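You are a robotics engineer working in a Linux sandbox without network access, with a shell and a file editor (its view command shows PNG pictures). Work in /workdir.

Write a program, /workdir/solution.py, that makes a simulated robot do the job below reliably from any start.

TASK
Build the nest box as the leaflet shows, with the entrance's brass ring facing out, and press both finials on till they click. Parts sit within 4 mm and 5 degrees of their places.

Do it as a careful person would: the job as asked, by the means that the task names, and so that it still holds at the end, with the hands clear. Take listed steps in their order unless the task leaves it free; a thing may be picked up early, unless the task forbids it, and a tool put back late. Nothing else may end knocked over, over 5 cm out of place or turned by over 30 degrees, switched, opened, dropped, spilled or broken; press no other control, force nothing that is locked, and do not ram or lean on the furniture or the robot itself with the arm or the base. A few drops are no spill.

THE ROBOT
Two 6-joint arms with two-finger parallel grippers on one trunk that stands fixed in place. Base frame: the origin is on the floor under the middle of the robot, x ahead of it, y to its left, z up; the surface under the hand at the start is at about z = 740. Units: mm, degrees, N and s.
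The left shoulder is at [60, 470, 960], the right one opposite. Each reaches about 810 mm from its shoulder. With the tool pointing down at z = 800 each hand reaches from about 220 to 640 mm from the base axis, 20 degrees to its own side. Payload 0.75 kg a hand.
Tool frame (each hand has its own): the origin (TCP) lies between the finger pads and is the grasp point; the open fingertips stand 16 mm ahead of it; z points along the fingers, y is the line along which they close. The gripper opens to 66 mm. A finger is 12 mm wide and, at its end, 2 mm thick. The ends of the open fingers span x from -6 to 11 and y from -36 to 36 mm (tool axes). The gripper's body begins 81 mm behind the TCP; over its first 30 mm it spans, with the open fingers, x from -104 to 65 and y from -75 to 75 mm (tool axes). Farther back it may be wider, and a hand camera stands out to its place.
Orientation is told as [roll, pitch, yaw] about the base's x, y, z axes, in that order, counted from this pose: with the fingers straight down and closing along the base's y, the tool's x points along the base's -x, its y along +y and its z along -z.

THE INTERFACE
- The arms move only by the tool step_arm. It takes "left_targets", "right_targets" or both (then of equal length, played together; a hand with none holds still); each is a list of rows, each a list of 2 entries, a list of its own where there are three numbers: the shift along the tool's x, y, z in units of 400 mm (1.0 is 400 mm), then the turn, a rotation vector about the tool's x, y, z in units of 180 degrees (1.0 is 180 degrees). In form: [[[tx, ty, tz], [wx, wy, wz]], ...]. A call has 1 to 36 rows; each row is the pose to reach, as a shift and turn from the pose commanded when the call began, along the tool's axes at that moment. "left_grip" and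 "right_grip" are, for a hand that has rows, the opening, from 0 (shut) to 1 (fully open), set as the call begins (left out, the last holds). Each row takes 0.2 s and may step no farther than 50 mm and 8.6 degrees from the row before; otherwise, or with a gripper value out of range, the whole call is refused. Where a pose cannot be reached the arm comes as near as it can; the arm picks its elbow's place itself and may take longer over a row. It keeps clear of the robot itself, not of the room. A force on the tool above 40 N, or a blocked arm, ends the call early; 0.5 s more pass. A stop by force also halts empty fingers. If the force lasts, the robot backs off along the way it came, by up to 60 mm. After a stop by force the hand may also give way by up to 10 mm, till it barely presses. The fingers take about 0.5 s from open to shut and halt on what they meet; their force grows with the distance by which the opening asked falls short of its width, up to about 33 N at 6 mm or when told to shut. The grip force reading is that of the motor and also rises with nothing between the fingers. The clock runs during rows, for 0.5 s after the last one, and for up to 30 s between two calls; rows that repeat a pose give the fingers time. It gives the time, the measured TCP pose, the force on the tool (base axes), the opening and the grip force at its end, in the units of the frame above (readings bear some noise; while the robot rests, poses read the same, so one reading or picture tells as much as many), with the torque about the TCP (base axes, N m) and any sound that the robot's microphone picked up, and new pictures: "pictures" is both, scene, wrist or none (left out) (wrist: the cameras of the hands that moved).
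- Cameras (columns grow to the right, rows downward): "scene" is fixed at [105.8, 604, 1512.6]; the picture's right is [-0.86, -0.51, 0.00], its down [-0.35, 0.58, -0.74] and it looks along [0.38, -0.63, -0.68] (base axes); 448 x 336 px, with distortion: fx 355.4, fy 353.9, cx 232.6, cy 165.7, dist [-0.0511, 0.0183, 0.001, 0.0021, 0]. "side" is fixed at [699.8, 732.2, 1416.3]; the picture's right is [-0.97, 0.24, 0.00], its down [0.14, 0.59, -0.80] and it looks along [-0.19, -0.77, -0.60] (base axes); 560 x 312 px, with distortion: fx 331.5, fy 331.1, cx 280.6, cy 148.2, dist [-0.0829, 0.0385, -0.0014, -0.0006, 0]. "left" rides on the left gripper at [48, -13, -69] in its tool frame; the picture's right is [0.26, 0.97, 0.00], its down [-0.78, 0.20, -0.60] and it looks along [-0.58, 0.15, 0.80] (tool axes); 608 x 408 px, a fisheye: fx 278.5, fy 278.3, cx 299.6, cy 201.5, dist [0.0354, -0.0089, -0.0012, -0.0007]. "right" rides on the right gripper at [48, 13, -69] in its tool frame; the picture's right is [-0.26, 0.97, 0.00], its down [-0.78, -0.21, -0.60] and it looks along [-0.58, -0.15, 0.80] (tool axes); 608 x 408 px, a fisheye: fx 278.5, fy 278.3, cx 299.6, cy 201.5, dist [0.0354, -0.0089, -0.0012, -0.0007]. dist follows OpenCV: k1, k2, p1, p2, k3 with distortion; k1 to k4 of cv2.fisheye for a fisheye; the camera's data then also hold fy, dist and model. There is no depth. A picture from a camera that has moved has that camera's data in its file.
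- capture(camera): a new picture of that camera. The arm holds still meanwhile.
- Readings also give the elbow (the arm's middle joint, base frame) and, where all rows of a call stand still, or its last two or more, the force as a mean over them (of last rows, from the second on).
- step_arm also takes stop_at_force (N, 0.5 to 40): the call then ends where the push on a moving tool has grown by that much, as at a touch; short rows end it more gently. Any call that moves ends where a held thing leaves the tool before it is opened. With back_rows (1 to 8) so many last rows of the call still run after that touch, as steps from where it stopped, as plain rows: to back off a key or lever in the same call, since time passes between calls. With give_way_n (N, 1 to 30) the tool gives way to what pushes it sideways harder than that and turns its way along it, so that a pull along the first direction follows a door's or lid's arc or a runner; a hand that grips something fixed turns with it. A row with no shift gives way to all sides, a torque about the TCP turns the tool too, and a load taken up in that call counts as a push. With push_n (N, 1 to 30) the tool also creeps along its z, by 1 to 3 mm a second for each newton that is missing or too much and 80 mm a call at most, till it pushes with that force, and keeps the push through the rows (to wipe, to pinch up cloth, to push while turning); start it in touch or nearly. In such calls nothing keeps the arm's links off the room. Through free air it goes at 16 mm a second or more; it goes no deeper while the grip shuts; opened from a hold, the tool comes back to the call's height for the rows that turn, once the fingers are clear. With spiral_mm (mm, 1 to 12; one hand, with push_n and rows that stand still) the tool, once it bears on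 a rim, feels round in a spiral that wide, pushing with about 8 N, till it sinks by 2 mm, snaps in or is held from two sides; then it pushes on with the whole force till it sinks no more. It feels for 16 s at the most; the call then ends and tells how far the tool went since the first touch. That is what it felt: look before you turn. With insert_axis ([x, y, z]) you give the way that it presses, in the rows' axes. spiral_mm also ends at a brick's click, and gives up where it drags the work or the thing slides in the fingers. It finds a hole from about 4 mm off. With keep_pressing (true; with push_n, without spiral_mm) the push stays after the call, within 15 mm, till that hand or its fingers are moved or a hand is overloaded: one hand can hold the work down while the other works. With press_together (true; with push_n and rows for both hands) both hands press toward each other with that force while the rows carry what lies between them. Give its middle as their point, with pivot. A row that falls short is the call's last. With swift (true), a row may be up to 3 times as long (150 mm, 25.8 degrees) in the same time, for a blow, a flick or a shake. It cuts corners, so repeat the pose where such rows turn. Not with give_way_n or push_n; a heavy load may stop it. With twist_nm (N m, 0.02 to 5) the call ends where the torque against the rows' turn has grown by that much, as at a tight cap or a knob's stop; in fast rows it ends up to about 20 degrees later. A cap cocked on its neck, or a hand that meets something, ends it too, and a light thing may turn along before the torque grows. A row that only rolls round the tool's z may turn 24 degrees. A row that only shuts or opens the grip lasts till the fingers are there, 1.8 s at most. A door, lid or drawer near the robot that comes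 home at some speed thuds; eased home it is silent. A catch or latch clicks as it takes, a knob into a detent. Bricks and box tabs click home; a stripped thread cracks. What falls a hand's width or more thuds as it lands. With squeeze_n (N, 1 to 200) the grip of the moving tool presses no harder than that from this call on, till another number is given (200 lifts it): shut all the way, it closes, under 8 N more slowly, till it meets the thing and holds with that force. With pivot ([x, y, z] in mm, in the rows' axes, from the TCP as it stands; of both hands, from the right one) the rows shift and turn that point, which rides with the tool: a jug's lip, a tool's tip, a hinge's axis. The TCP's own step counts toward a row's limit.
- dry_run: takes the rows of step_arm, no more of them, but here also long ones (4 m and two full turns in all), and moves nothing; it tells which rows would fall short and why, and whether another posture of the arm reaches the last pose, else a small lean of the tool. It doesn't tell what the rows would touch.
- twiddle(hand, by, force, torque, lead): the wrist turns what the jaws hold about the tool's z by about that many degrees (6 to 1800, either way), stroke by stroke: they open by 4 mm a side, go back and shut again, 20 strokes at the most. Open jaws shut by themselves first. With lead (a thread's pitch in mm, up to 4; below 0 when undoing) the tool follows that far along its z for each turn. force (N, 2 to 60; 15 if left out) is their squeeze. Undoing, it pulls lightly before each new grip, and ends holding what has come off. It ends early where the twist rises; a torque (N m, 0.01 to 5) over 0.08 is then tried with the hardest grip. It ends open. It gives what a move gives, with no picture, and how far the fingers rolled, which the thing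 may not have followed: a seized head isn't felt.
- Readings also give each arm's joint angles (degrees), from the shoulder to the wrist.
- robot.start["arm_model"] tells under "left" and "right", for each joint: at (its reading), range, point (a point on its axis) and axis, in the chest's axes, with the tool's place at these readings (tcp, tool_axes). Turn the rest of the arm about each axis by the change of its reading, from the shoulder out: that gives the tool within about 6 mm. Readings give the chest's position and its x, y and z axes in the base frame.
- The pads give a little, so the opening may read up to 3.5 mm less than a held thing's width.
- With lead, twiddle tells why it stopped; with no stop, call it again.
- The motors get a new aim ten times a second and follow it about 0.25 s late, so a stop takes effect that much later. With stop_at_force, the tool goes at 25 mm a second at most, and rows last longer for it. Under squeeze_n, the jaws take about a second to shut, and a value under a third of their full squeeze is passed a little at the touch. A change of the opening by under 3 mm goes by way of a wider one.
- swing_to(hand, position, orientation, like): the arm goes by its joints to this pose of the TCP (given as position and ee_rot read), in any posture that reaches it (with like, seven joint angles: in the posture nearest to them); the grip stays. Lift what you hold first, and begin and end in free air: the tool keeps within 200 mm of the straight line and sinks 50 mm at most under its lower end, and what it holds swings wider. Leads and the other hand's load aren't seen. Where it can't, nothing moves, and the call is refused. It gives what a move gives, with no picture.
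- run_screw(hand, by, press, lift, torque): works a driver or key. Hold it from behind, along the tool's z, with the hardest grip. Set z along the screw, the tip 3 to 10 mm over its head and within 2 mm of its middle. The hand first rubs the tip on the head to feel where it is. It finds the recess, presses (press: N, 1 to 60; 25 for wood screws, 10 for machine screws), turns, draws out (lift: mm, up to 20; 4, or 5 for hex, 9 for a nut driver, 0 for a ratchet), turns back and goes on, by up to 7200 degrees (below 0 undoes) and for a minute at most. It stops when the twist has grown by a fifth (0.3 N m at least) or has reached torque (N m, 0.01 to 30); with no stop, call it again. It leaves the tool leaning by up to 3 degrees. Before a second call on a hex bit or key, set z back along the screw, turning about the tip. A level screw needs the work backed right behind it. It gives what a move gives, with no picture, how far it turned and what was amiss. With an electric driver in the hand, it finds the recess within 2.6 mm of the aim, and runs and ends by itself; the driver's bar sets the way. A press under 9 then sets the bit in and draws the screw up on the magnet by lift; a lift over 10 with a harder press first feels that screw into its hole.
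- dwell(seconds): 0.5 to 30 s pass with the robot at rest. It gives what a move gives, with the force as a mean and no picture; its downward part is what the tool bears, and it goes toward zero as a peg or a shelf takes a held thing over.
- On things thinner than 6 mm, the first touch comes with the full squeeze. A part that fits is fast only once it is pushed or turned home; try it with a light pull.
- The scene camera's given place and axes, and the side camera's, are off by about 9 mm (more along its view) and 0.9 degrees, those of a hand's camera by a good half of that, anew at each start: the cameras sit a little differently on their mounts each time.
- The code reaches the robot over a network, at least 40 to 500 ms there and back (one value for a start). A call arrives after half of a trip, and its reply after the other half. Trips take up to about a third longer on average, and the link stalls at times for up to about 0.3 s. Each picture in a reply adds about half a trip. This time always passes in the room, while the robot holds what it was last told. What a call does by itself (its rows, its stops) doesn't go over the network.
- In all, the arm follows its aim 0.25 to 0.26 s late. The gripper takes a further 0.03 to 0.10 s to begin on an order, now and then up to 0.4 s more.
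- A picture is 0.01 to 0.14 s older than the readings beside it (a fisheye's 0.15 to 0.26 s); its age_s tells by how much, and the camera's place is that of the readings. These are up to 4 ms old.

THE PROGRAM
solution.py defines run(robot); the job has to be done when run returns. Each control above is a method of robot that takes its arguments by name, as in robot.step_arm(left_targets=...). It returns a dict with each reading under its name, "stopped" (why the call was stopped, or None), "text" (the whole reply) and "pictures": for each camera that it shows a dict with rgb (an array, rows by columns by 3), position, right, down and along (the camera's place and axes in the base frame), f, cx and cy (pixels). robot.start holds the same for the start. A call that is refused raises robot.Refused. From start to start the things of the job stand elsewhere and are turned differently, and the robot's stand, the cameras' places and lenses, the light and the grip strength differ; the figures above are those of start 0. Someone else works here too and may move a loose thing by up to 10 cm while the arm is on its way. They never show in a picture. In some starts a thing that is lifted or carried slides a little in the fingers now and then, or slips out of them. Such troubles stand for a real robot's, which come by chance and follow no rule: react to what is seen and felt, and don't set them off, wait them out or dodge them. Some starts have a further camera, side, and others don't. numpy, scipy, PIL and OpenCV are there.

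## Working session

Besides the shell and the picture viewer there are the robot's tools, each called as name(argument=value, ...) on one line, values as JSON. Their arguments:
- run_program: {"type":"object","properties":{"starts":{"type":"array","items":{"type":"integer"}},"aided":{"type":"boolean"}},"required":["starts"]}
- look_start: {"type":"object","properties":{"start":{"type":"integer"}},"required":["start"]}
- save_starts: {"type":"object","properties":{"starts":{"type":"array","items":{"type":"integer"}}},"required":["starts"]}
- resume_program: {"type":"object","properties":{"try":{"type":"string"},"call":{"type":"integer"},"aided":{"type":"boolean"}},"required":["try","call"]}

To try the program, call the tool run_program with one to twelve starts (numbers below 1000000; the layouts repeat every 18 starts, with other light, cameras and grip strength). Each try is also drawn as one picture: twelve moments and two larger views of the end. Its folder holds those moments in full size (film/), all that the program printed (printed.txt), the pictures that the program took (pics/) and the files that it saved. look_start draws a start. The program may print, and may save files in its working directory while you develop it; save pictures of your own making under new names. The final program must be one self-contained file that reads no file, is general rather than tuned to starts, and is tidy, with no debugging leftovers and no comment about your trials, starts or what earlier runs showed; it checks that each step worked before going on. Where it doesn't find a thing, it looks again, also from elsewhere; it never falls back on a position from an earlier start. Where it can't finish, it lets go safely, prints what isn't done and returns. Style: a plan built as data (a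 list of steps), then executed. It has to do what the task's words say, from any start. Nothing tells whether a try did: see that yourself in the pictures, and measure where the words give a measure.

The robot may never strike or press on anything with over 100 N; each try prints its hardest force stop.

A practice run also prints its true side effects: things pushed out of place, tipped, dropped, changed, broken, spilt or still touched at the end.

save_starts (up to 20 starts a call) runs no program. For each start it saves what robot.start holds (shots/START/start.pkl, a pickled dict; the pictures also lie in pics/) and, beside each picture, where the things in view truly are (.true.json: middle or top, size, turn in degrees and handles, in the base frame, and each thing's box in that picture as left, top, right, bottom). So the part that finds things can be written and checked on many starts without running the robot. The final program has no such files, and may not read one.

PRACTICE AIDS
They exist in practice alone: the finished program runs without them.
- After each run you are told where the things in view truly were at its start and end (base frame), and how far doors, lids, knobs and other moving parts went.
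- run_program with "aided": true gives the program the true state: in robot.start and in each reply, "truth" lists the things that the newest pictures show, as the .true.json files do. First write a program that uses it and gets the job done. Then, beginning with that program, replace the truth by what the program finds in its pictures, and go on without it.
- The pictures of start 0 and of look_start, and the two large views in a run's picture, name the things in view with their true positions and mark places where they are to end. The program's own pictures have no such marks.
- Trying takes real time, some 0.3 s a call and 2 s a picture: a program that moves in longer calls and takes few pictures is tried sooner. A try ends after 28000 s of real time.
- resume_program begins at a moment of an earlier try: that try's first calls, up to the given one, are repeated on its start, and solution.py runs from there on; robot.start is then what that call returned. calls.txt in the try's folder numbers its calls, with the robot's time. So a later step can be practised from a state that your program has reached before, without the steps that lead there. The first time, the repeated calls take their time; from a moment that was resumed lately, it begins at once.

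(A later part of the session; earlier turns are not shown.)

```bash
                                    and norm(apply(grip.T, PAD) - apply(first.grip.T, PAD)) > 80)
        if second and first.price + second.price < best[0]:
            best = (first.price + second.price, first, second, T)
    return best


'''+s[j:]
rep("prices(source, spot, True).min() + prices(spot, target, False).min()","prices(source, spot, anyhow).min() + prices(spot, target, firm).min()")
rep("cheapest(source, spot, True, 200)","cheapest(source, spot, anyhow, 200)")
rep("cheapest(spot, target, False, 200)","cheapest(spot, target, firm, 200)")
i=s.index("def on_table("); j=s.index("def site_for(")
s=s[:i]+'''def on_table(world, outline, margin):
    return depth_in(world.table, outline).min() >= margin


'''+s[j:]
rep("if on_table(world, there, 2):","if on_table(world, there, -18):")
rep("if on_table(world, outline, 12) and","if on_table(world, outline, 8) and")
open(f,'w').write(s)

f='/workdir/src/h_scout.py'; s=open(f).read()
rep("if rings.max() > 12:","if rings.max() > 25:"); rep("if rings.max() <= 12:","if rings.max() <= 15:")
rep('''    def observe(self, arm, points, distance=170, **wishes):
        """Looks at the points from a good place, if the arm has one."""
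        q = vantage(self.world, arm, points, distance, **wishes)
        if q is None:
            return None
        self.travel(arm, q, OPEN)
        return self.look(arm)
''','''    def reach(self, arm, tools, width=None):
        """Goes to the first of these poses of the tool; the other arm makes way for them all."""
        world, other = self.world, self.world.other(arm)
        postures = [self.joints(arm, T) for T in tools]
        if not other.held:
            room = Room(world, other, [body for body in world.bodies if body is not arm.held], postures)
            direct = Room(world, arm, world.bodies)
            ends = [(arm.q, direct.gap_at(arm.q, OPEN))]
            if room.gap_at(other.q, OPEN) < 15 or not direct.passable(arm.q, postures[0], OPEN, ends):
                self.park(other)
        self.travel(arm, postures[0], width)

    def observe(self, arm, points, distance, cost, **wishes):
        """Looks at the points from a good place, if the arm has one."""
        q = vantage(self.world, arm, points, distance, cost, **wishes)
        if q is None:
            return None
        self.travel(arm, q, OPEN)
        return self.look(arm)
''')
rep('''            if not arm.held:
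                view = self.observe(arm, spot, 290''','''            if not arm.held:
                if not self.world.other(arm).held:
                    self.park(self.world.other(arm))
                view = self.observe(arm, spot, 290''')
rep("ON_TABLE * [2.5, 2.5, 1, 1, 1, 130 / SHAPES[kind].radius])]","found_doubt(kind))]")
rep('''class Scout(''','''def found_doubt(kind):
    return ON_TABLE * [2.5, 2.5, 1, 1, 1, 130 / SHAPES[kind].radius]


class Scout(''')
s+='''
    def audit(self, view):
        """Marks the loose things that the picture should show and does not."""
        world = self.world
        doubtful = [body for body in world.of_kind('floor', *LYING)
                    if body.holder is None and body.seen > 15 and body.fit < 0.55]
        if doubtful:
            view.settle(world)
        for body in doubtful:
            likeness, T = LIKENESS[body.kind], body.pose()
            points = apply(T, likeness.inner)
            body.local = NOWHERE
            pixels = view.pixels(points)
            pixels = pixels[view.shot.inside(pixels) & ~world.hidden(view.arm, points)]
            body.local = T
            if len(pixels) > 25:
                body.lost |= view.shot.sample(view.colours['table'].astype(np.float32), pixels[None]).mean() > 0.4

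    def relocate(self, part):
        """Finds a thing anew that is not where it was."""
        world, before = self.world, part.pose()
        for arm in world.arms:
            if arm.tool()[2, 3] < TABLE + 130 and not arm.held:
                self.glide(arm, shifted(arm.tool(), UP * 70))
        first = self.inspect(before[:3, 3] * [1, 1, 0] + UP * TABLE)
        world.put(part, NOWHERE, ON_TABLE)
        views = []
        for view in filter(None, itertools.chain([first], itertools.islice(self.further_views(views), 10))):
            view.settle(world)
            views.append(view)
            T = self.hunt(part.kind, views)
            if T is not None:
                period = LIKENESS[part.kind].period
                T = T @ pose(R=rz(period * round(yaw_of(inv(T) @ before) / period)))
                world.put(part, T, found_doubt(part.kind))
                world.see(view.arm, view.shot)
                part.lost = False
                note('RELOCATED', part.kind, before[:3, 3], part.pose()[:3, 3], part.fit)
                return
        raise Trouble('could not find the %s again' % part.kind)
'''
open(f,'w').write(s)
E
cat > j_skills.py <<'E'


# ---------------------------------------------------------------- handling

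SLIP = np.array([1.5, 0.3, 1.5, 0.8, 2.0, 0.8])
WIDER = [ON_TABLE * [size, size, 1, 1, 1, size / 2.5] for size in (5, 14)]


class Handler(Scout):

    def hold_look(self, arm, slip=1.0):
        """Measures anew how the part lies between the fingers."""
        part = arm.held
        pad = inv(part.local) @ pose(PAD)
        self.world.loosen(part, SLIP * slip, pad)
        view = self.look(arm)
        self.world.insist(view, part, part, [SLIP * [3, 1, 3, 2, 3, 2], SLIP * [6, 2, 6, 3, 7, 3]], pad)
        self.audit(view)
        note('  held', part.fit, twist_of(part.local @ arm.grip.T), arm.width)
        return view

    def take(self, arm, part, grip):
        world, planned = self.world, part.pose() @ grip.T
        self.reach(arm, [backed(planned), planned], grip.open)
        view = self.look(arm)
        if part.carrier() is None:
            world.insist(view, part, part.holder if part.holder and part.home is None else part, WIDER)
        self.audit(view)
        goal = part.pose() @ grip.T
        note('  sighted', part.fit, part.seen, miss_of(planned, goal))
        if any(body.lost for body in world.bodies) or norm(goal[:3, 3] - planned[:3, 3]) > 14:
            raise Trouble('things have been moved')
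        axis = unit(goal[:3, 3] - backed(goal)[:3, 3])
        near = shifted(goal, -axis * (RUN + 12))
        self.glide(arm, near, trust=0.8)
        self.glide(arm, goal, 4, near, trust=0.6)
        for _ in range(4):
            across, along = stray(arm.tool(), goal, apply(goal, PAD), axis)
            note('  at grip', across, along)
            if across < 1.8 and abs(along) < 1.8:
                break
            self.run_up(arm, goal, axis, 0.6)
        self.close_on(arm, part, grip, max(across, abs(along)) < 5)

    def close_on(self, arm, part, grip, there=True):
        if there:
            self.grip(arm, 0)
        note('  width', arm.width, self.reply[arm.name + '_finger_force'])
        if not there or not self.gripped(arm, grip):
            self.let_go(arm, grip.open)
            self.world.loosen(part, ON_TABLE * 3)
            raise Trouble('the fingers did not get hold of the %s' % part.kind)
        off = twist_of(inv(grip.T) @ inv(part.pose()) @ arm.tool()) * [1, 0, 1, 0, 1, 0]
        local = inv(grip.T @ nudge(off))
        part.origin = (part.holder, part.local)
        self.world.put(part, local, [1.2, 0.6, 1.2, 1, 1.5, 1], arm, inv(local) @ pose(PAD))
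        arm.held, arm.grip = part, grip

    @staticmethod
    def gripped(arm, grip):
        return abs(arm.width + 1 - grip.width) < 3.5

    def let_go(self, arm, width):
        arm.held = None
        self.grip(arm, width)
        self.glide(arm, backed(arm.tool()), 9)

    def lift(self, arm):
        self.glide(arm, shifted(arm.tool(), UP * LIFT), 7)

    def carry(self, arm, *poses):
        self.reach(arm, [T @ inv(arm.held.local) for T in poses])
        return self.hold_look(arm)

    def lower(self, arm, goal):
        """Lets the part down to the pose goal and lets go of it there."""
        world, part = self.world, arm.held
        self.carry(arm, shifted(goal, UP * LIFT), goal)
        self.glide(arm, shifted(goal, UP * 22) @ inv(part.local), 8)
        self.glide(arm, shifted(goal, -UP) @ inv(part.local), 3, trust=0)
        miss = miss_of(part.pose(), goal)
        note('  down', miss)
        if miss[2] < -3:
            self.push(arm, -3 * UP, part.middle())
        self.relax(arm)
        miss *= [1, 1, 0, 0, 0, 1]
        world.put(part, pose(goal[:3, 3] - miss[:3], turn(-miss[3:]) @ goal[:3, :3]), found_doubt(part.kind))
        self.let_go(arm, arm.grip.open)
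        view = self.look(arm)
        world.insist(view, part, part, WIDER)
        self.audit(view)
        note('MOVED', part.fit, miss_of(part.pose(), goal))

    def set_down(self, move, goal):
        price, part, arm, grip, _ = move
        note('MOVE', part.kind, arm.name, price, grip.T[:3, 3], part.middle(), goal[:2, 3], yaw_of(goal))
        self.take(arm, part, grip)
        self.lift(arm)
        self.lower(arm, goal)

    def pass_on(self, first, second, T):
        """One hand takes a part and holds it out for the other."""
        note('PASS', first.arm.name, first.price, second.price, T[:3, 3], first.grip.T[:3, 2], second.grip.T[:3, 2])
        part, giver = first.part, first.arm
        self.take(giver, part, first.grip)
        origin = part.origin
        self.lift(giver)
        self.park(second.arm)
        self.carry(giver, T)
        self.take(second.arm, part, second.grip)
        part.origin = origin
        self.let_go(giver, first.grip.open + 10)
        self.park(giver)

    def drag(self, move, goal):
        world = self.world
        price, floor, arm, grip, _ = move
        note('DRAG', arm.name, price, grip.T[:3, 3])
        self.take(arm, floor, grip)
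        world.hand_over(floor, None)
        self.glide(arm, shifted(goal @ grip.T, UP * 2), 6, trust=0)
        self.relax(arm)
        there = arm.tool() @ inv(grip.T)
        world.put(floor, pose((*there[:2, 3], TABLE), rz(yaw_of(there))), ON_TABLE * [2, 2, 1, 1, 1, 8], None,
                  pose(grip.T[:3, 3]))
        self.let_go(arm, grip.loosed)
        view = self.look(arm)
        world.insist(view, floor, floor, WIDER)
        self.audit(view)
        note('floor', floor.fit, twist_of(floor.pose()), twist_of(goal))

    def find_lost(self):
        for body in self.world.bodies:
            if body.lost:
                self.relocate(body)

    def recover(self, trouble):
        """Empties the hands after a step went wrong, and finds out where things are."""
        world = self.world
        for arm in world.arms:
            part = arm.held
            if part is self.floor:
                part.lost = True
                self.let_go(arm, arm.grip.loosed)
            elif part:
                holder, local = part.origin
                origin = local if holder is None else holder.pose() @ local
                if self.holds(arm):
                    self.lower(arm, origin)
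                else:
                    self.seek_dropped(arm, origin)
        self.find_lost()

    def seek_dropped(self, arm, origin):
        world, part = self.world, arm.held
        world.put(part, origin, found_doubt(part.kind))
        self.let_go(arm, OPEN)
        view = self.inspect(part.middle())
        if view:
            world.insist(view, part, part, WIDER)
        if part.fit < 0.55:
            if part.kind not in LYING:
                raise Trouble('the %s has fallen where it cannot be picked up' % part.kind)
            part.lost = True


# ---------------------------------------------------------------- putting together

TAP, LEAN, CLICK_FORCES = 8.5, 16.0, (6, 10, 15, 21, 28)
PLAY = {'floor': ON_TABLE * [0.6, 0.6, 0, 0, 0, 0.3], 'post': [0.1, 0.1, 0.1, 0.6, 0.6, 0.3]}


def leaning(place, side, angle, edge, height):
    """A wall's pose over its grooves when it leans to one side; edge and height tell where its lowest edge is."""
    return place.T @ pose((0, side * edge, place.depth + height), rx(-side * angle)) @ pose((0, -4 * side, 0))


class Fitting:
    """The work of putting the part that an arm holds into its place."""

    def __init__(self, builder, arm, place, same):
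        self.builder, self.world, self.arm, self.place, self.same = builder, builder.world, arm, place, same
        self.part, self.helper, self.sights = arm.held, self.world.other(arm), []
        self.axis = builder.floor.pose()[:3, :3] @ place.axis
        self.start = place.at(place.depth)
        if place.depth > 100:
            self.side = min((1, -1), key=lambda side: arm.strain(self.tool(leaning(place, side, LEAN, 1, RUN))))
            self.start = leaning(place, self.side, LEAN, 1, 0)

    def tool(self, T):
        """The tool's pose that puts the part at T in the floor board's frame."""
        return self.place.frame(self.world) @ T @ self.same @ inv(self.part.local)

    def mouth(self):
        return apply(self.place.frame(self.world), self.place.mouth)

    def off(self, T):
        return stray(self.arm.tool(), self.tool(T), self.mouth(), self.axis)

    def depth(self):
        return self.off(self.place.at(self.place.depth))[1]

    def state(self):
        return twist_of(inv(self.place.frame(self.world) @ self.place.T) @ self.part.pose() @ inv(self.same))

    def come(self, past, trust):
        self.builder.run_up(self.arm, self.tool(self.start), self.axis, trust, self.mouth().mean(0), past)

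    def push(self, force):
        self.builder.push(self.arm, self.axis * force, self.mouth().mean(0))

    def course(self):
        """Poses of the tool all along the way that it will go."""
        place = self.place
        tools = [self.tool(place.at(out)) for out in np.linspace(place.depth + RUN, 0, 2 + int(place.depth / 50))]
        return [shifted(self.tool(self.start), -self.axis * (HOVER + RUN))] + tools + [backed(tools[-1])]

    def jostle(self):
        for body in self.world.bodies:
            if body.home is not None or body.kind == 'floor':
                self.world.loosen(body, PLAY.get(body.kind, [0.5, 0.5, 0.2, 0.3, 0.3, 0.3]))

    def watch(self, anew=False, slip=0.4):
        """Looks at the part and its place with the other hand's camera."""
        builder, part, view = self.builder, self.part, None
        self.world.loosen(part, SLIP * slip, inv(part.local) @ pose(PAD))
        if anew:
            postures = [self.arm.q] + [builder.joints(self.arm, T) for T in self.course()]
            view = builder.observe(self.helper, self.mouth() - self.axis * 5, 170,
                                   lambda way: 60 * abs(way @ self.axis - 0.6), shun=self.sights[-2:], others=postures)
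            self.sights.append(unit(self.mouth().mean(0) - self.helper.camera()[:3, 3]))
        view = view or builder.look(self.helper)
        note('  watched', part.fit, self.state(), self.sights[-1] if anew else '')
        return view

    def bring(self):
        builder = self.builder
        builder.reach(self.arm, self.course())
        view = builder.hold_look(self.arm)
        if builder.floor.seen > 60 and builder.floor.fit < 0.5:
            self.world.insist(view, builder.floor, builder.floor, WIDER)
        if builder.floor.lost:
            builder.relocate(builder.floor)
            self.bring()

    def hover(self, anew):
        self.come(-HOVER - 3, 0.8)
        self.watch(anew)
        for _ in range(4):
            self.come(-HOVER, 0.5)
            note('  hover', self.off(self.start))
            if self.off(self.start)[0] < 1.6:
                break

    def rock_in(self):
        """Dips the leaning wall's lowest edge into the grooves, draws it against their side and rights the wall."""
        arm, builder = self.arm, self.builder
        steps = [(LEAN, 1, h, 0) for h in (1.5, -1)] + [(LEAN, 1, -1.5, dip) for dip in (2, 4)]
        steps += [(LEAN, edge, -1.5, 4) for edge in (4, 7, 10, 13)]
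        steps += [(LEAN * left, edge, h, 5) for left, edge, h in zip(
            np.linspace(0.9, 0, 10), (13, 12, 11, 10, 10, 9, 8, 7, 5, 4), np.linspace(-2, -7, 10))]
        lever = math.radians(norm((self.mouth().mean(0) - arm.shoulder)[:2]))
        path = [builder.joints(arm, self.tool(leaning(self.place, self.side, *step))) + [0, dip / lever, 0, 0, 0, 0]
                for *step, dip in steps]
        builder.follow(arm, path, trust=0)

    def enter(self):
        """Tries to start the part in its place; tells whether it went in."""
        if self.place.depth > 100:
            self.rock_in()
        else:
            self.come(TAP, 0)
            if 1.2 < self.depth() < 5:
                note('  half', self.state())
                self.push(5)
        self.jostle()
        note('  felt', self.state())
        if self.place.depth > 20 and self.depth() > 4:
            self.builder.hold_look(self.arm, 2)
        note('  tap', self.state(), 'IN' if self.depth() > 4.5 else '--')
        return self.depth() > 4.5

    def drive_home(self):
        """Takes the part the rest of the way; tells whether it sits."""
        arm, builder, depth = self.arm, self.builder, self.place.depth
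        home, out = self.tool(self.place.T), depth - self.depth()
        while out > 0:
            step = min(out + 1, 32)
            builder.glide(arm, shifted(home, -self.axis * (out - step)), 5, shifted(home, -self.axis * out), trust=0)
            out -= step
            note('  in', out, self.state(), arm.force)
            if depth - self.depth() - out > 9:
                break
        for force in CLICK_FORCES if self.place.kind == 'finial' else (2.5 if self.place.kind == 'perch' else 4, 7):
            if self.clicked() or (force == 7 and self.depth() > depth - 2):
                break
            self.push(force)
            note('  push', force, self.state(), arm.force, arm.width)
        builder.relax(arm)
        self.jostle()
        self.watch(slip=1.5)
        if not self.sits() or self.part.fit < 0.5:
            builder.hold_look(arm, 2)
        note('  seated', self.state(), self.sits())
        return self.sits()

    def clicked(self):
        return self.place.kind == 'finial' and any('snap' in sound or 'click' in sound for sound in self.builder.sounds)

    def sits(self):
        across, along = self.off(self.place.T)
        return self.clicked() or (across < 5 and along > -3.2)

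    def withdraw(self):
        out = max(0.0, self.depth()) + HOVER + 4
        self.builder.glide(self.arm, shifted(self.arm.tool(), -self.axis * out), 6, trust=0)
        self.builder.hold_look(self.arm, 2)
        self.builder.glide(self.arm, self.course()[0], 12)

    def run(self):
        self.builder.sounds.clear()
        self.bring()
        for attempt in range(10):
            self.hover(attempt % 2 == 0)
            if self.enter() and self.drive_home():
                return
            self.withdraw()
        raise Trouble('the %s would not go into its place' % self.place.kind)


class Builder(Handler):

    def __init__(self, robot):
        super().__init__(robot)
        self.site, self.failed = None, set()

    def untried(self, arm, grip):
        return not grip.loose and (arm, grip) not in self.failed

    def fetch(self, place):
        """Takes a part in a grip that will do for its place, and tells that move."""
        world = self.world
        for _ in range(3):
            frame = place.frame(world)
            parts = [part for part in world.of_kind(place.kind) if part.home is None]
            target, sources = seat(world, parts[0], place, frame), [resting(world, part, part.pose()) for part in parts]
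            moves = [cheapest(source, target, self.untried) for source in sources]
            move = min(filter(None, moves), key=lambda move: move.price, default=None)
            if move and move.price < 6:
                break
            if place.kind == 'roof':
                price, first, second, T = min((passing(source, target, self.untried) for source in sources),
                                              key=lambda option: option[0])
                if first and not (move and move.price < price + 2):
                    self.failed.add((second.arm, second.grip))
                    self.pass_on(first, second, T)
                    return second
            if place.kind not in LYING:
                break
            area = [footprint(self.floor.shape, frame)]
            price, first, spot = min((staging(world, part, place, frame, area) for part in parts),
                                     key=lambda option: option[0])
            if first is None or (move and move.price < price):
                break
            self.set_down(first, spot)
            self.find_lost()
        if move is None:
            raise Trouble('found no way to take the %s to its place' % place.kind)
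        note('FIT', place.kind, round(move.price, 1), move.arm.name, move.part.middle(), 'z',
             (move.part.pose() @ move.grip.T)[:3, 2], move.grip.T[:3, 3])
        self.failed.add((move.arm, move.grip))
        self.take(move.arm, move.part, move.grip)
        self.lift(move.arm)
        return move

    def fit(self, place):
        world = self.world
        _, part, arm, grip, way = self.fetch(place)
        same = SAME[place.kind][way]
        Fitting(self, arm, place, same).run()
        world.hand_over(part, self.floor)
        self.let_go(arm, grip.loosed)
        part.home = place.T @ same
        self.failed.clear()
        world.loosen(part, np.ones(6))
        self.audit(self.look(arm))
        note('DONE', part.fit, twist_of(inv(place.T) @ part.local @ inv(same)))

    def clear_site(self, places):
        """Chooses a site within reach of both arms and sets aside the parts that lie in the way."""
        world, floor = self.world, self.floor
        self.site = site = site_for(world)
        note('SITE', site[:2, 3])
        for _ in range(10):
            self.find_lost()
            there, swept = footprint(floor.shape, site), footprint(floor.shape, floor.pose(), site)
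            parts = [part for part in world.of_kind(*LYING)
                     if in_way(part, footprint(part.shape, part.pose()), there, swept)]
            if not parts:
                return
            for part in parts:
                place = next(place for place in places if place.kind == part.kind)
                _, move, spot = staging(world, part, place, site, [swept])
                if move:
                    self.set_down(move, spot)
                    break
            else:
                break
        raise Trouble('found no way to clear the table')

    def prepare(self, places):
        """Draws the floor board to a cleared site."""
        world, floor = self.world, self.floor
        self.clear_site(places)
        for _ in range(5):
            self.find_lost()
            miss = miss_of(floor.pose(), self.site)
            if norm(miss[:3]) < 12 and abs(miss[5]) < 5:
                return
            source = Station(world, floor, [[floor.pose()]])
            for share in (1, 0.6, 0.3):
                goal = blend(floor.pose(), self.site, share)
                move = cheapest(source, Station(world, floor, [[blend(floor.pose(), goal, 0.5), goal]]))
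                if move:
                    self.drag(move, goal)
                    break
        raise Trouble('the floor board could not be brought within reach')

    def retire(self):
        for arm in sorted(self.world.arms, key=lambda arm: -arm.tool()[2, 3]):
            self.park(arm)
E
cat > k_plan.py <<'E'


# ---------------------------------------------------------------- the plan

PLACES = [
    ('far right post', post_place(1, -1)), ('far left post', post_place(1, 1)),
    ('near right post', post_place(-1, -1)), ('near left post', post_place(-1, 1)),
    ('right wall', wall_place('wall', 0)), ('back wall', wall_place('wall', 90)), ('left wall', wall_place('wall', 180)),
    ('entrance wall', wall_place('entrance', -90)), ('perch', PERCH_PLACE),
    ('back gable', gable_place(1)), ('front gable', gable_place(-1)),
    ('left roof board', roof_place(1)), ('right roof board', roof_place(-1)), ('ridge bar', RIDGE_PLACE),
    ('back finial', finial_place(1)), ('front finial', finial_place(-1)),
]
PLAN = [
    ('find the parts', Builder.survey),
    ('bring the floor board within reach', Builder.prepare, [place for _, place in PLACES]),
    *[('fit the ' + name, Builder.fit, place) for name, place in PLACES],
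    ('take the hands clear', Builder.retire),
]
TRIES = 4


def carry_out(builder, skill, *arguments):
    for left in reversed(range(TRIES)):
        try:
            builder.find_lost()
            return skill(builder, *arguments)
        except Trouble as trouble:
            note('TROUBLE', trouble)
            builder.recover(trouble)
            if not left:
                raise


def run(robot):
    builder = Builder(robot)
    for number, (_, *step) in enumerate(PLAN):
        try:
            carry_out(builder, *step)
        except (Trouble, robot.Refused) as trouble:
            print('Stopped:', trouble)
            print('Not done:', '; '.join(step[0] for step in PLAN[number:]))
            return
        note('STEP', number)
    print('The nest box is built.')
E
cd ../dev; cat > dbg.py <<'E'
import pickle, time, os
np.set_printoptions(suppress=True,linewidth=200,precision=1)
class Tap:
    def __init__(s,robot): s.r=robot; s.start=robot.start; s.Refused=robot.Refused; s.log=[('start',{},robot.start)]
    def __getattr__(s,n):
        def f(**kw):
            r=getattr(s.r,n)(**kw); s.log.append((n,kw,r))
            odd=[k for k in r if not k.startswith(('left_','right_','chest','left joints','right joints','stopped in')) and k not in('time','text','stopped','pictures','truth','taken','stops so far')]
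            if r.get('stopped') or odd: note('  !',r.get('stopped'),{k:r[k] for k in odd})
            return r
        return f
def keep(d,name):
    w=d.world; st=dict(cov=w.cov,table=w.table,arms=[{k:v for k,v in a.__dict__.items() if k not in('held','grip')} for a in w.arms],
        bodies=[(b.kind,b.local,None if b.holder is None else b.holder.name if isinstance(b.holder,Arm) else w.bodies.index(b.holder),b.home) for b in w.bodies])
    pickle.dump(st,open(name+'.pkl','wb')); note('KEPT',name,'time',d.reply['time'])
def note(*a):
    def f(x): return round(float(x),2) if isinstance(x,float) else tuple(map(f,x)) if isinstance(x,tuple) else x
    with open('notes.txt','a') as o: print(len(TAPPED.log)-1,*map(f,a),file=o)
    if a[0]=='STEP': keep(D,f'k{a[1]}')
    if a[0]=='STEP' and a[1]==globals().get('LAST',99): raise SystemExit
Plain,plain_run=Builder,run
class Builder(Plain):
    def __init__(d,r):
        global D
        D=d; Plain.__init__(d,r)
    def look(d,arm):
        v=Plain.look(d,arm); n=len(d.robot.log)-1
        cv2.imwrite(f'o{n:04d}.jpg',overlay(d.world,arm,v.shot,1.5,f'{n} {arm.name}')[...,::-1])
        bad=[f'{b.kind}:{b.fit*100:.0f}/{b.seen}' for b in d.world.bodies if b.seen>25 and b.fit<.5]
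        if bad: note('   poor',*bad)
        return v
def run(robot):
    global TAPPED
    TAPPED=Tap(robot); t0=time.time(); pickle.dump(robot.start,open('start.pkl','wb'))
    try: plain_run(TAPPED)
    except SystemExit: pass
    except Exception as e:
        import traceback; note(traceback.format_exc()); print('FAILED',repr(e))
    finally:
        keep(D,'last'); pickle.dump(TAPPED.log,open('log.pkl','wb')); print('real',round(time.time()-t0),'cpu',round(time.process_time()))
E
cat > fake.py <<'E'
from lib import *
import lib, shutil
class Fake:
    """kinematics only; pictures are blank"""
    class Refused(Exception): pass
    def __init__(s,k):
        s.start=pickle.load(open(f'/workdir/shots/{k}/start.pkl','rb')); s.w=World(s.start); s.t=0
        s.cmd={a.name:a.read_pose(s.start) for a in s.w.arms}; s.width={a.name:66. for a in s.w.arms}; s.pics=0
    def reply(s):
        from scipy.spatial.transform import Rotation as Rot
        r=dict(time=s.t,stopped=None,text='',pictures={})
        for a in s.w.arms:
            T=s.cmd[a.name]; q=a.solve_plain(T); n=a.name
            r.update({n+'_position':T[:3,3].tolist(),n+'_ee_rot':Rot.from_matrix(T[:3,:3]@DOWN).as_euler('xyz',degrees=True).tolist(),n+'_joint angles':np.insert(q,2,0).tolist(),n+'_gripper_width':s.width[n],n+'_force':[0,0,0],n+'_finger_force':0})
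        return r
    def step_arm(s,**kw):
        for n in s.cmd:
            if n+'_targets' in kw:
                B=s.cmd[n]; assert 1<=len(kw[n+'_targets'])<=36
                for t,w in kw[n+'_targets']:
                    T=B@pose(np.array(t)*400,turn(np.array(w)*180)); d=twist_of(inv(s.cmd[n])@T); assert norm(d[:3])<50 and norm(d[3:])<8.6; s.cmd[n]=T; s.t+=.2
                if n+'_grip' in kw: s.width[n]=kw[n+'_grip']*66 or s.want
        s.t+=.8; return s.reply()
def setup(k,F):
    g={}; exec(compile(open('/workdir/solution.py').read(),'solution.py','exec'),g); g['FRICTION']*=0; g['STIFFNESS']*=1e4
    def look(d,arm): F.pics+=1; return True
    B=g['Builder']; B.look=look; B.audit=lambda *a:None; g['World'].insist=lambda *a:None; co=B.close_on
    def close_on(d,arm,part,grip,there=True): F.want=grip.width-1; co(d,arm,part,grip,there)
    B.close_on=close_on
    def survey(d):
        w=d.world; f=f'/workdir/dev/found{k}.pkl'; ts=truth_scene(pickle.load(open('/workdir/dev/truths.pkl','rb'))[k]); rnd=np.random.default_rng(int(os.environ.get('SEED',0)))
        x=[T for kind,T in ts if kind=='post rack'][0][0,3]-222; w.table=np.array([[x,-560],[x+600,-560],[x+600,650],[x,650]],np.float32)
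        if os.path.exists(f): ts=[t for t in ts if t[0]!='finial']+[t for t in pickle.load(open(f,'rb')) if t[0] in('finial','leaflet')]
        off=rnd.normal(size=3)*[5,5,0]*(os.environ.get('SEED','0')!='0'); w.table=w.table+off[:2].astype(np.float32)
        for kind,T in ts: w.add(kind,shifted(T,off),ON_TABLE)
        f=d.floor; f.local=pose(f.local[:3,3],rz((yaw_of(f.local)+45)%90-45))
        if len(w.of_kind('finial'))<2: del g['PLAN'][-2]
        for a in w.arms: d.park(a)
    g['PLAN'][0]=('survey',survey); return g
if __name__=='__main__':
    k=int(sys.argv[1]); D='/tmp/fk/start%d'%k; shutil.rmtree(D,True); os.makedirs(D); os.chdir(D); F=Fake(k)
    setup(k,F)['run'](F); print('pics',F.pics)
E
cat > allfake.sh <<'E'
#!/bin/bash
cd /workdir/dev; mkdir -p /tmp/fk
printf "%s\n" "$@" | xargs -P2 -I{} sh -c 'python fake.py {} > /tmp/fk/{}.txt 2>&1'
for k in "$@"; do echo -n "$k: "; cat /tmp/fk/start$k/notes.txt /tmp/fk/$k.txt | awk '/SITE/{printf "%s%s%s ",$3,$4,$5} /DRAG/{printf "D%.0f ",$4} / MOVE /{printf "M-%s%.0f ",substr($3,1,2),$5} / PASS /{printf "H%.0f+%.0f ",$4,$5} /FIT/{printf "%s%s%.0f ",substr($3,1,1),toupper(substr($5,1,1)),$4} /KEPT last/{printf "t %.0f ",$5} /^real/{printf "cpu %s ",$4} /^pics/{printf "%s",$0} /TROUBLE|^FAILED/{printf "<%s> ",substr($0,1,60)} END{print ""}'; done
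E
sed -i 's/self.fit, self.seen, self.home, self.lost = 0.0, 0, None, False/self.fit, self.seen, self.home, self.origin, self.lost = 0.0, 0, None, None, False/' ../src/d_world.py
./mk.sh; ./allfake.sh 0 2
```

```text
0: [370.30.] M-pe0 D1 pL2 pL0 pL1 pL2 wL12 wL5 wL0 eL0 pR0 gR2 M-ga4 gR0 rR0 <246 TROUBLE found no way to take the roof to its place> <246 TROUBLE found no way to take the roof to its place> <246 TROUBLE found no way to take the roof to its place> <246 TROUBLE found no way to take the roof to its place> t 663 cpu 50 pics 84
2: [360.40.] M-pe0 D1 pL1 pL0 pL0 pL1 wL9 wL2 wL0 eL0 M-pe1 pR3 M-ga0 gR2 gR1 rR0 <262 TROUBLE found no way to take the roof to its place> <262 TROUBLE found no way to take the roof to its place> <262 TROUBLE found no way to take the roof to its place> <262 TROUBLE found no way to take the roof to its place> t 724 cpu 60 pics 87
```

```bash
cd /workdir; ls; ls src dev; wc -l src/*.py; cat dev/mk.sh dev/allfake.sh
```

```text
__pycache__
dev
layouts.txt
pics
runs
shots
solution.py
src
start0
v
dev:
a1.py
a2.py
a3.py
a4.py
a5.py
aid.py
allfake.sh
b3.pkl
b3b.pkl
base.py
bundle.py
c1.py
c2.py
c3.py
c4.py
c5.py
c6.py
c7.py
c8.py
cams3.pkl
dbg.py
e1.py
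e10.py
e2.py
e3.py
e4.py
e5.py
e6.py
e7.py
e8.py
e9.py
expl.py
f1.py
f2.py
f3.py
fake.py
fing.pkl
fit0.py
found0.pkl
found1.pkl
found10.pkl
found12.pkl
found13.pkl
found16.pkl
found2.pkl
found3.pkl
found4.pkl
found5.pkl
found7.pkl
found8.pkl
kin0.py
lib.py
mk.sh
mont.py
off.py
pshapes.py
r.py
shape.py
sum.sh
t1.py
t2.py
t3.py
t4.py
t5.py
t6.py
t7.py
t8.py
t9.py
tri.py
truths.pkl

src:
a_head.py
b_shape.py
c_kin.py
d_world.py
e_find.py
f_paths.py
g_drive.py
h_scout.py
i_grips.py
j_skills.py
k_plan.py
   111 src/a_head.py
   210 src/b_shape.py
   136 src/c_kin.py
   359 src/d_world.py
   182 src/e_find.py
   112 src/f_paths.py
   139 src/g_drive.py
   230 src/h_scout.py
   246 src/i_grips.py
   431 src/j_skills.py
    45 src/k_plan.py
  2201 total
#!/bin/bash
# mk.sh experiment.py : build a development solution
cd /workdir/dev; cat ../src/[a-y]_*.py aid.py dbg.py "$@" > ../solution.py; python -m py_compile ../solution.py
#!/bin/bash
cd /workdir/dev; mkdir -p /tmp/fk
printf "%s\n" "$@" | xargs -P2 -I{} sh -c 'python fake.py {} > /tmp/fk/{}.txt 2>&1'
for k in "$@"; do echo -n "$k: "; cat /tmp/fk/start$k/notes.txt /tmp/fk/$k.txt | awk '/SITE/{printf "%s%s%s ",$3,$4,$5} /DRAG/{printf "D%.0f ",$4} / MOVE /{printf "M-%s%.0f ",substr($3,1,2),$5} / PASS /{printf "H%.0f+%.0f ",$4,$5} /FIT/{printf "%s%s%.0f ",substr($3,1,1),toupper(substr($5,1,1)),$4} /KEPT last/{printf "t %.0f ",$5} /^real/{printf "cpu %s ",$4} /^pics/{printf "%s",$0} /TROUBLE|^FAILED/{printf "<%s> ",substr($0,1,60)} END{print ""}'; done
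```

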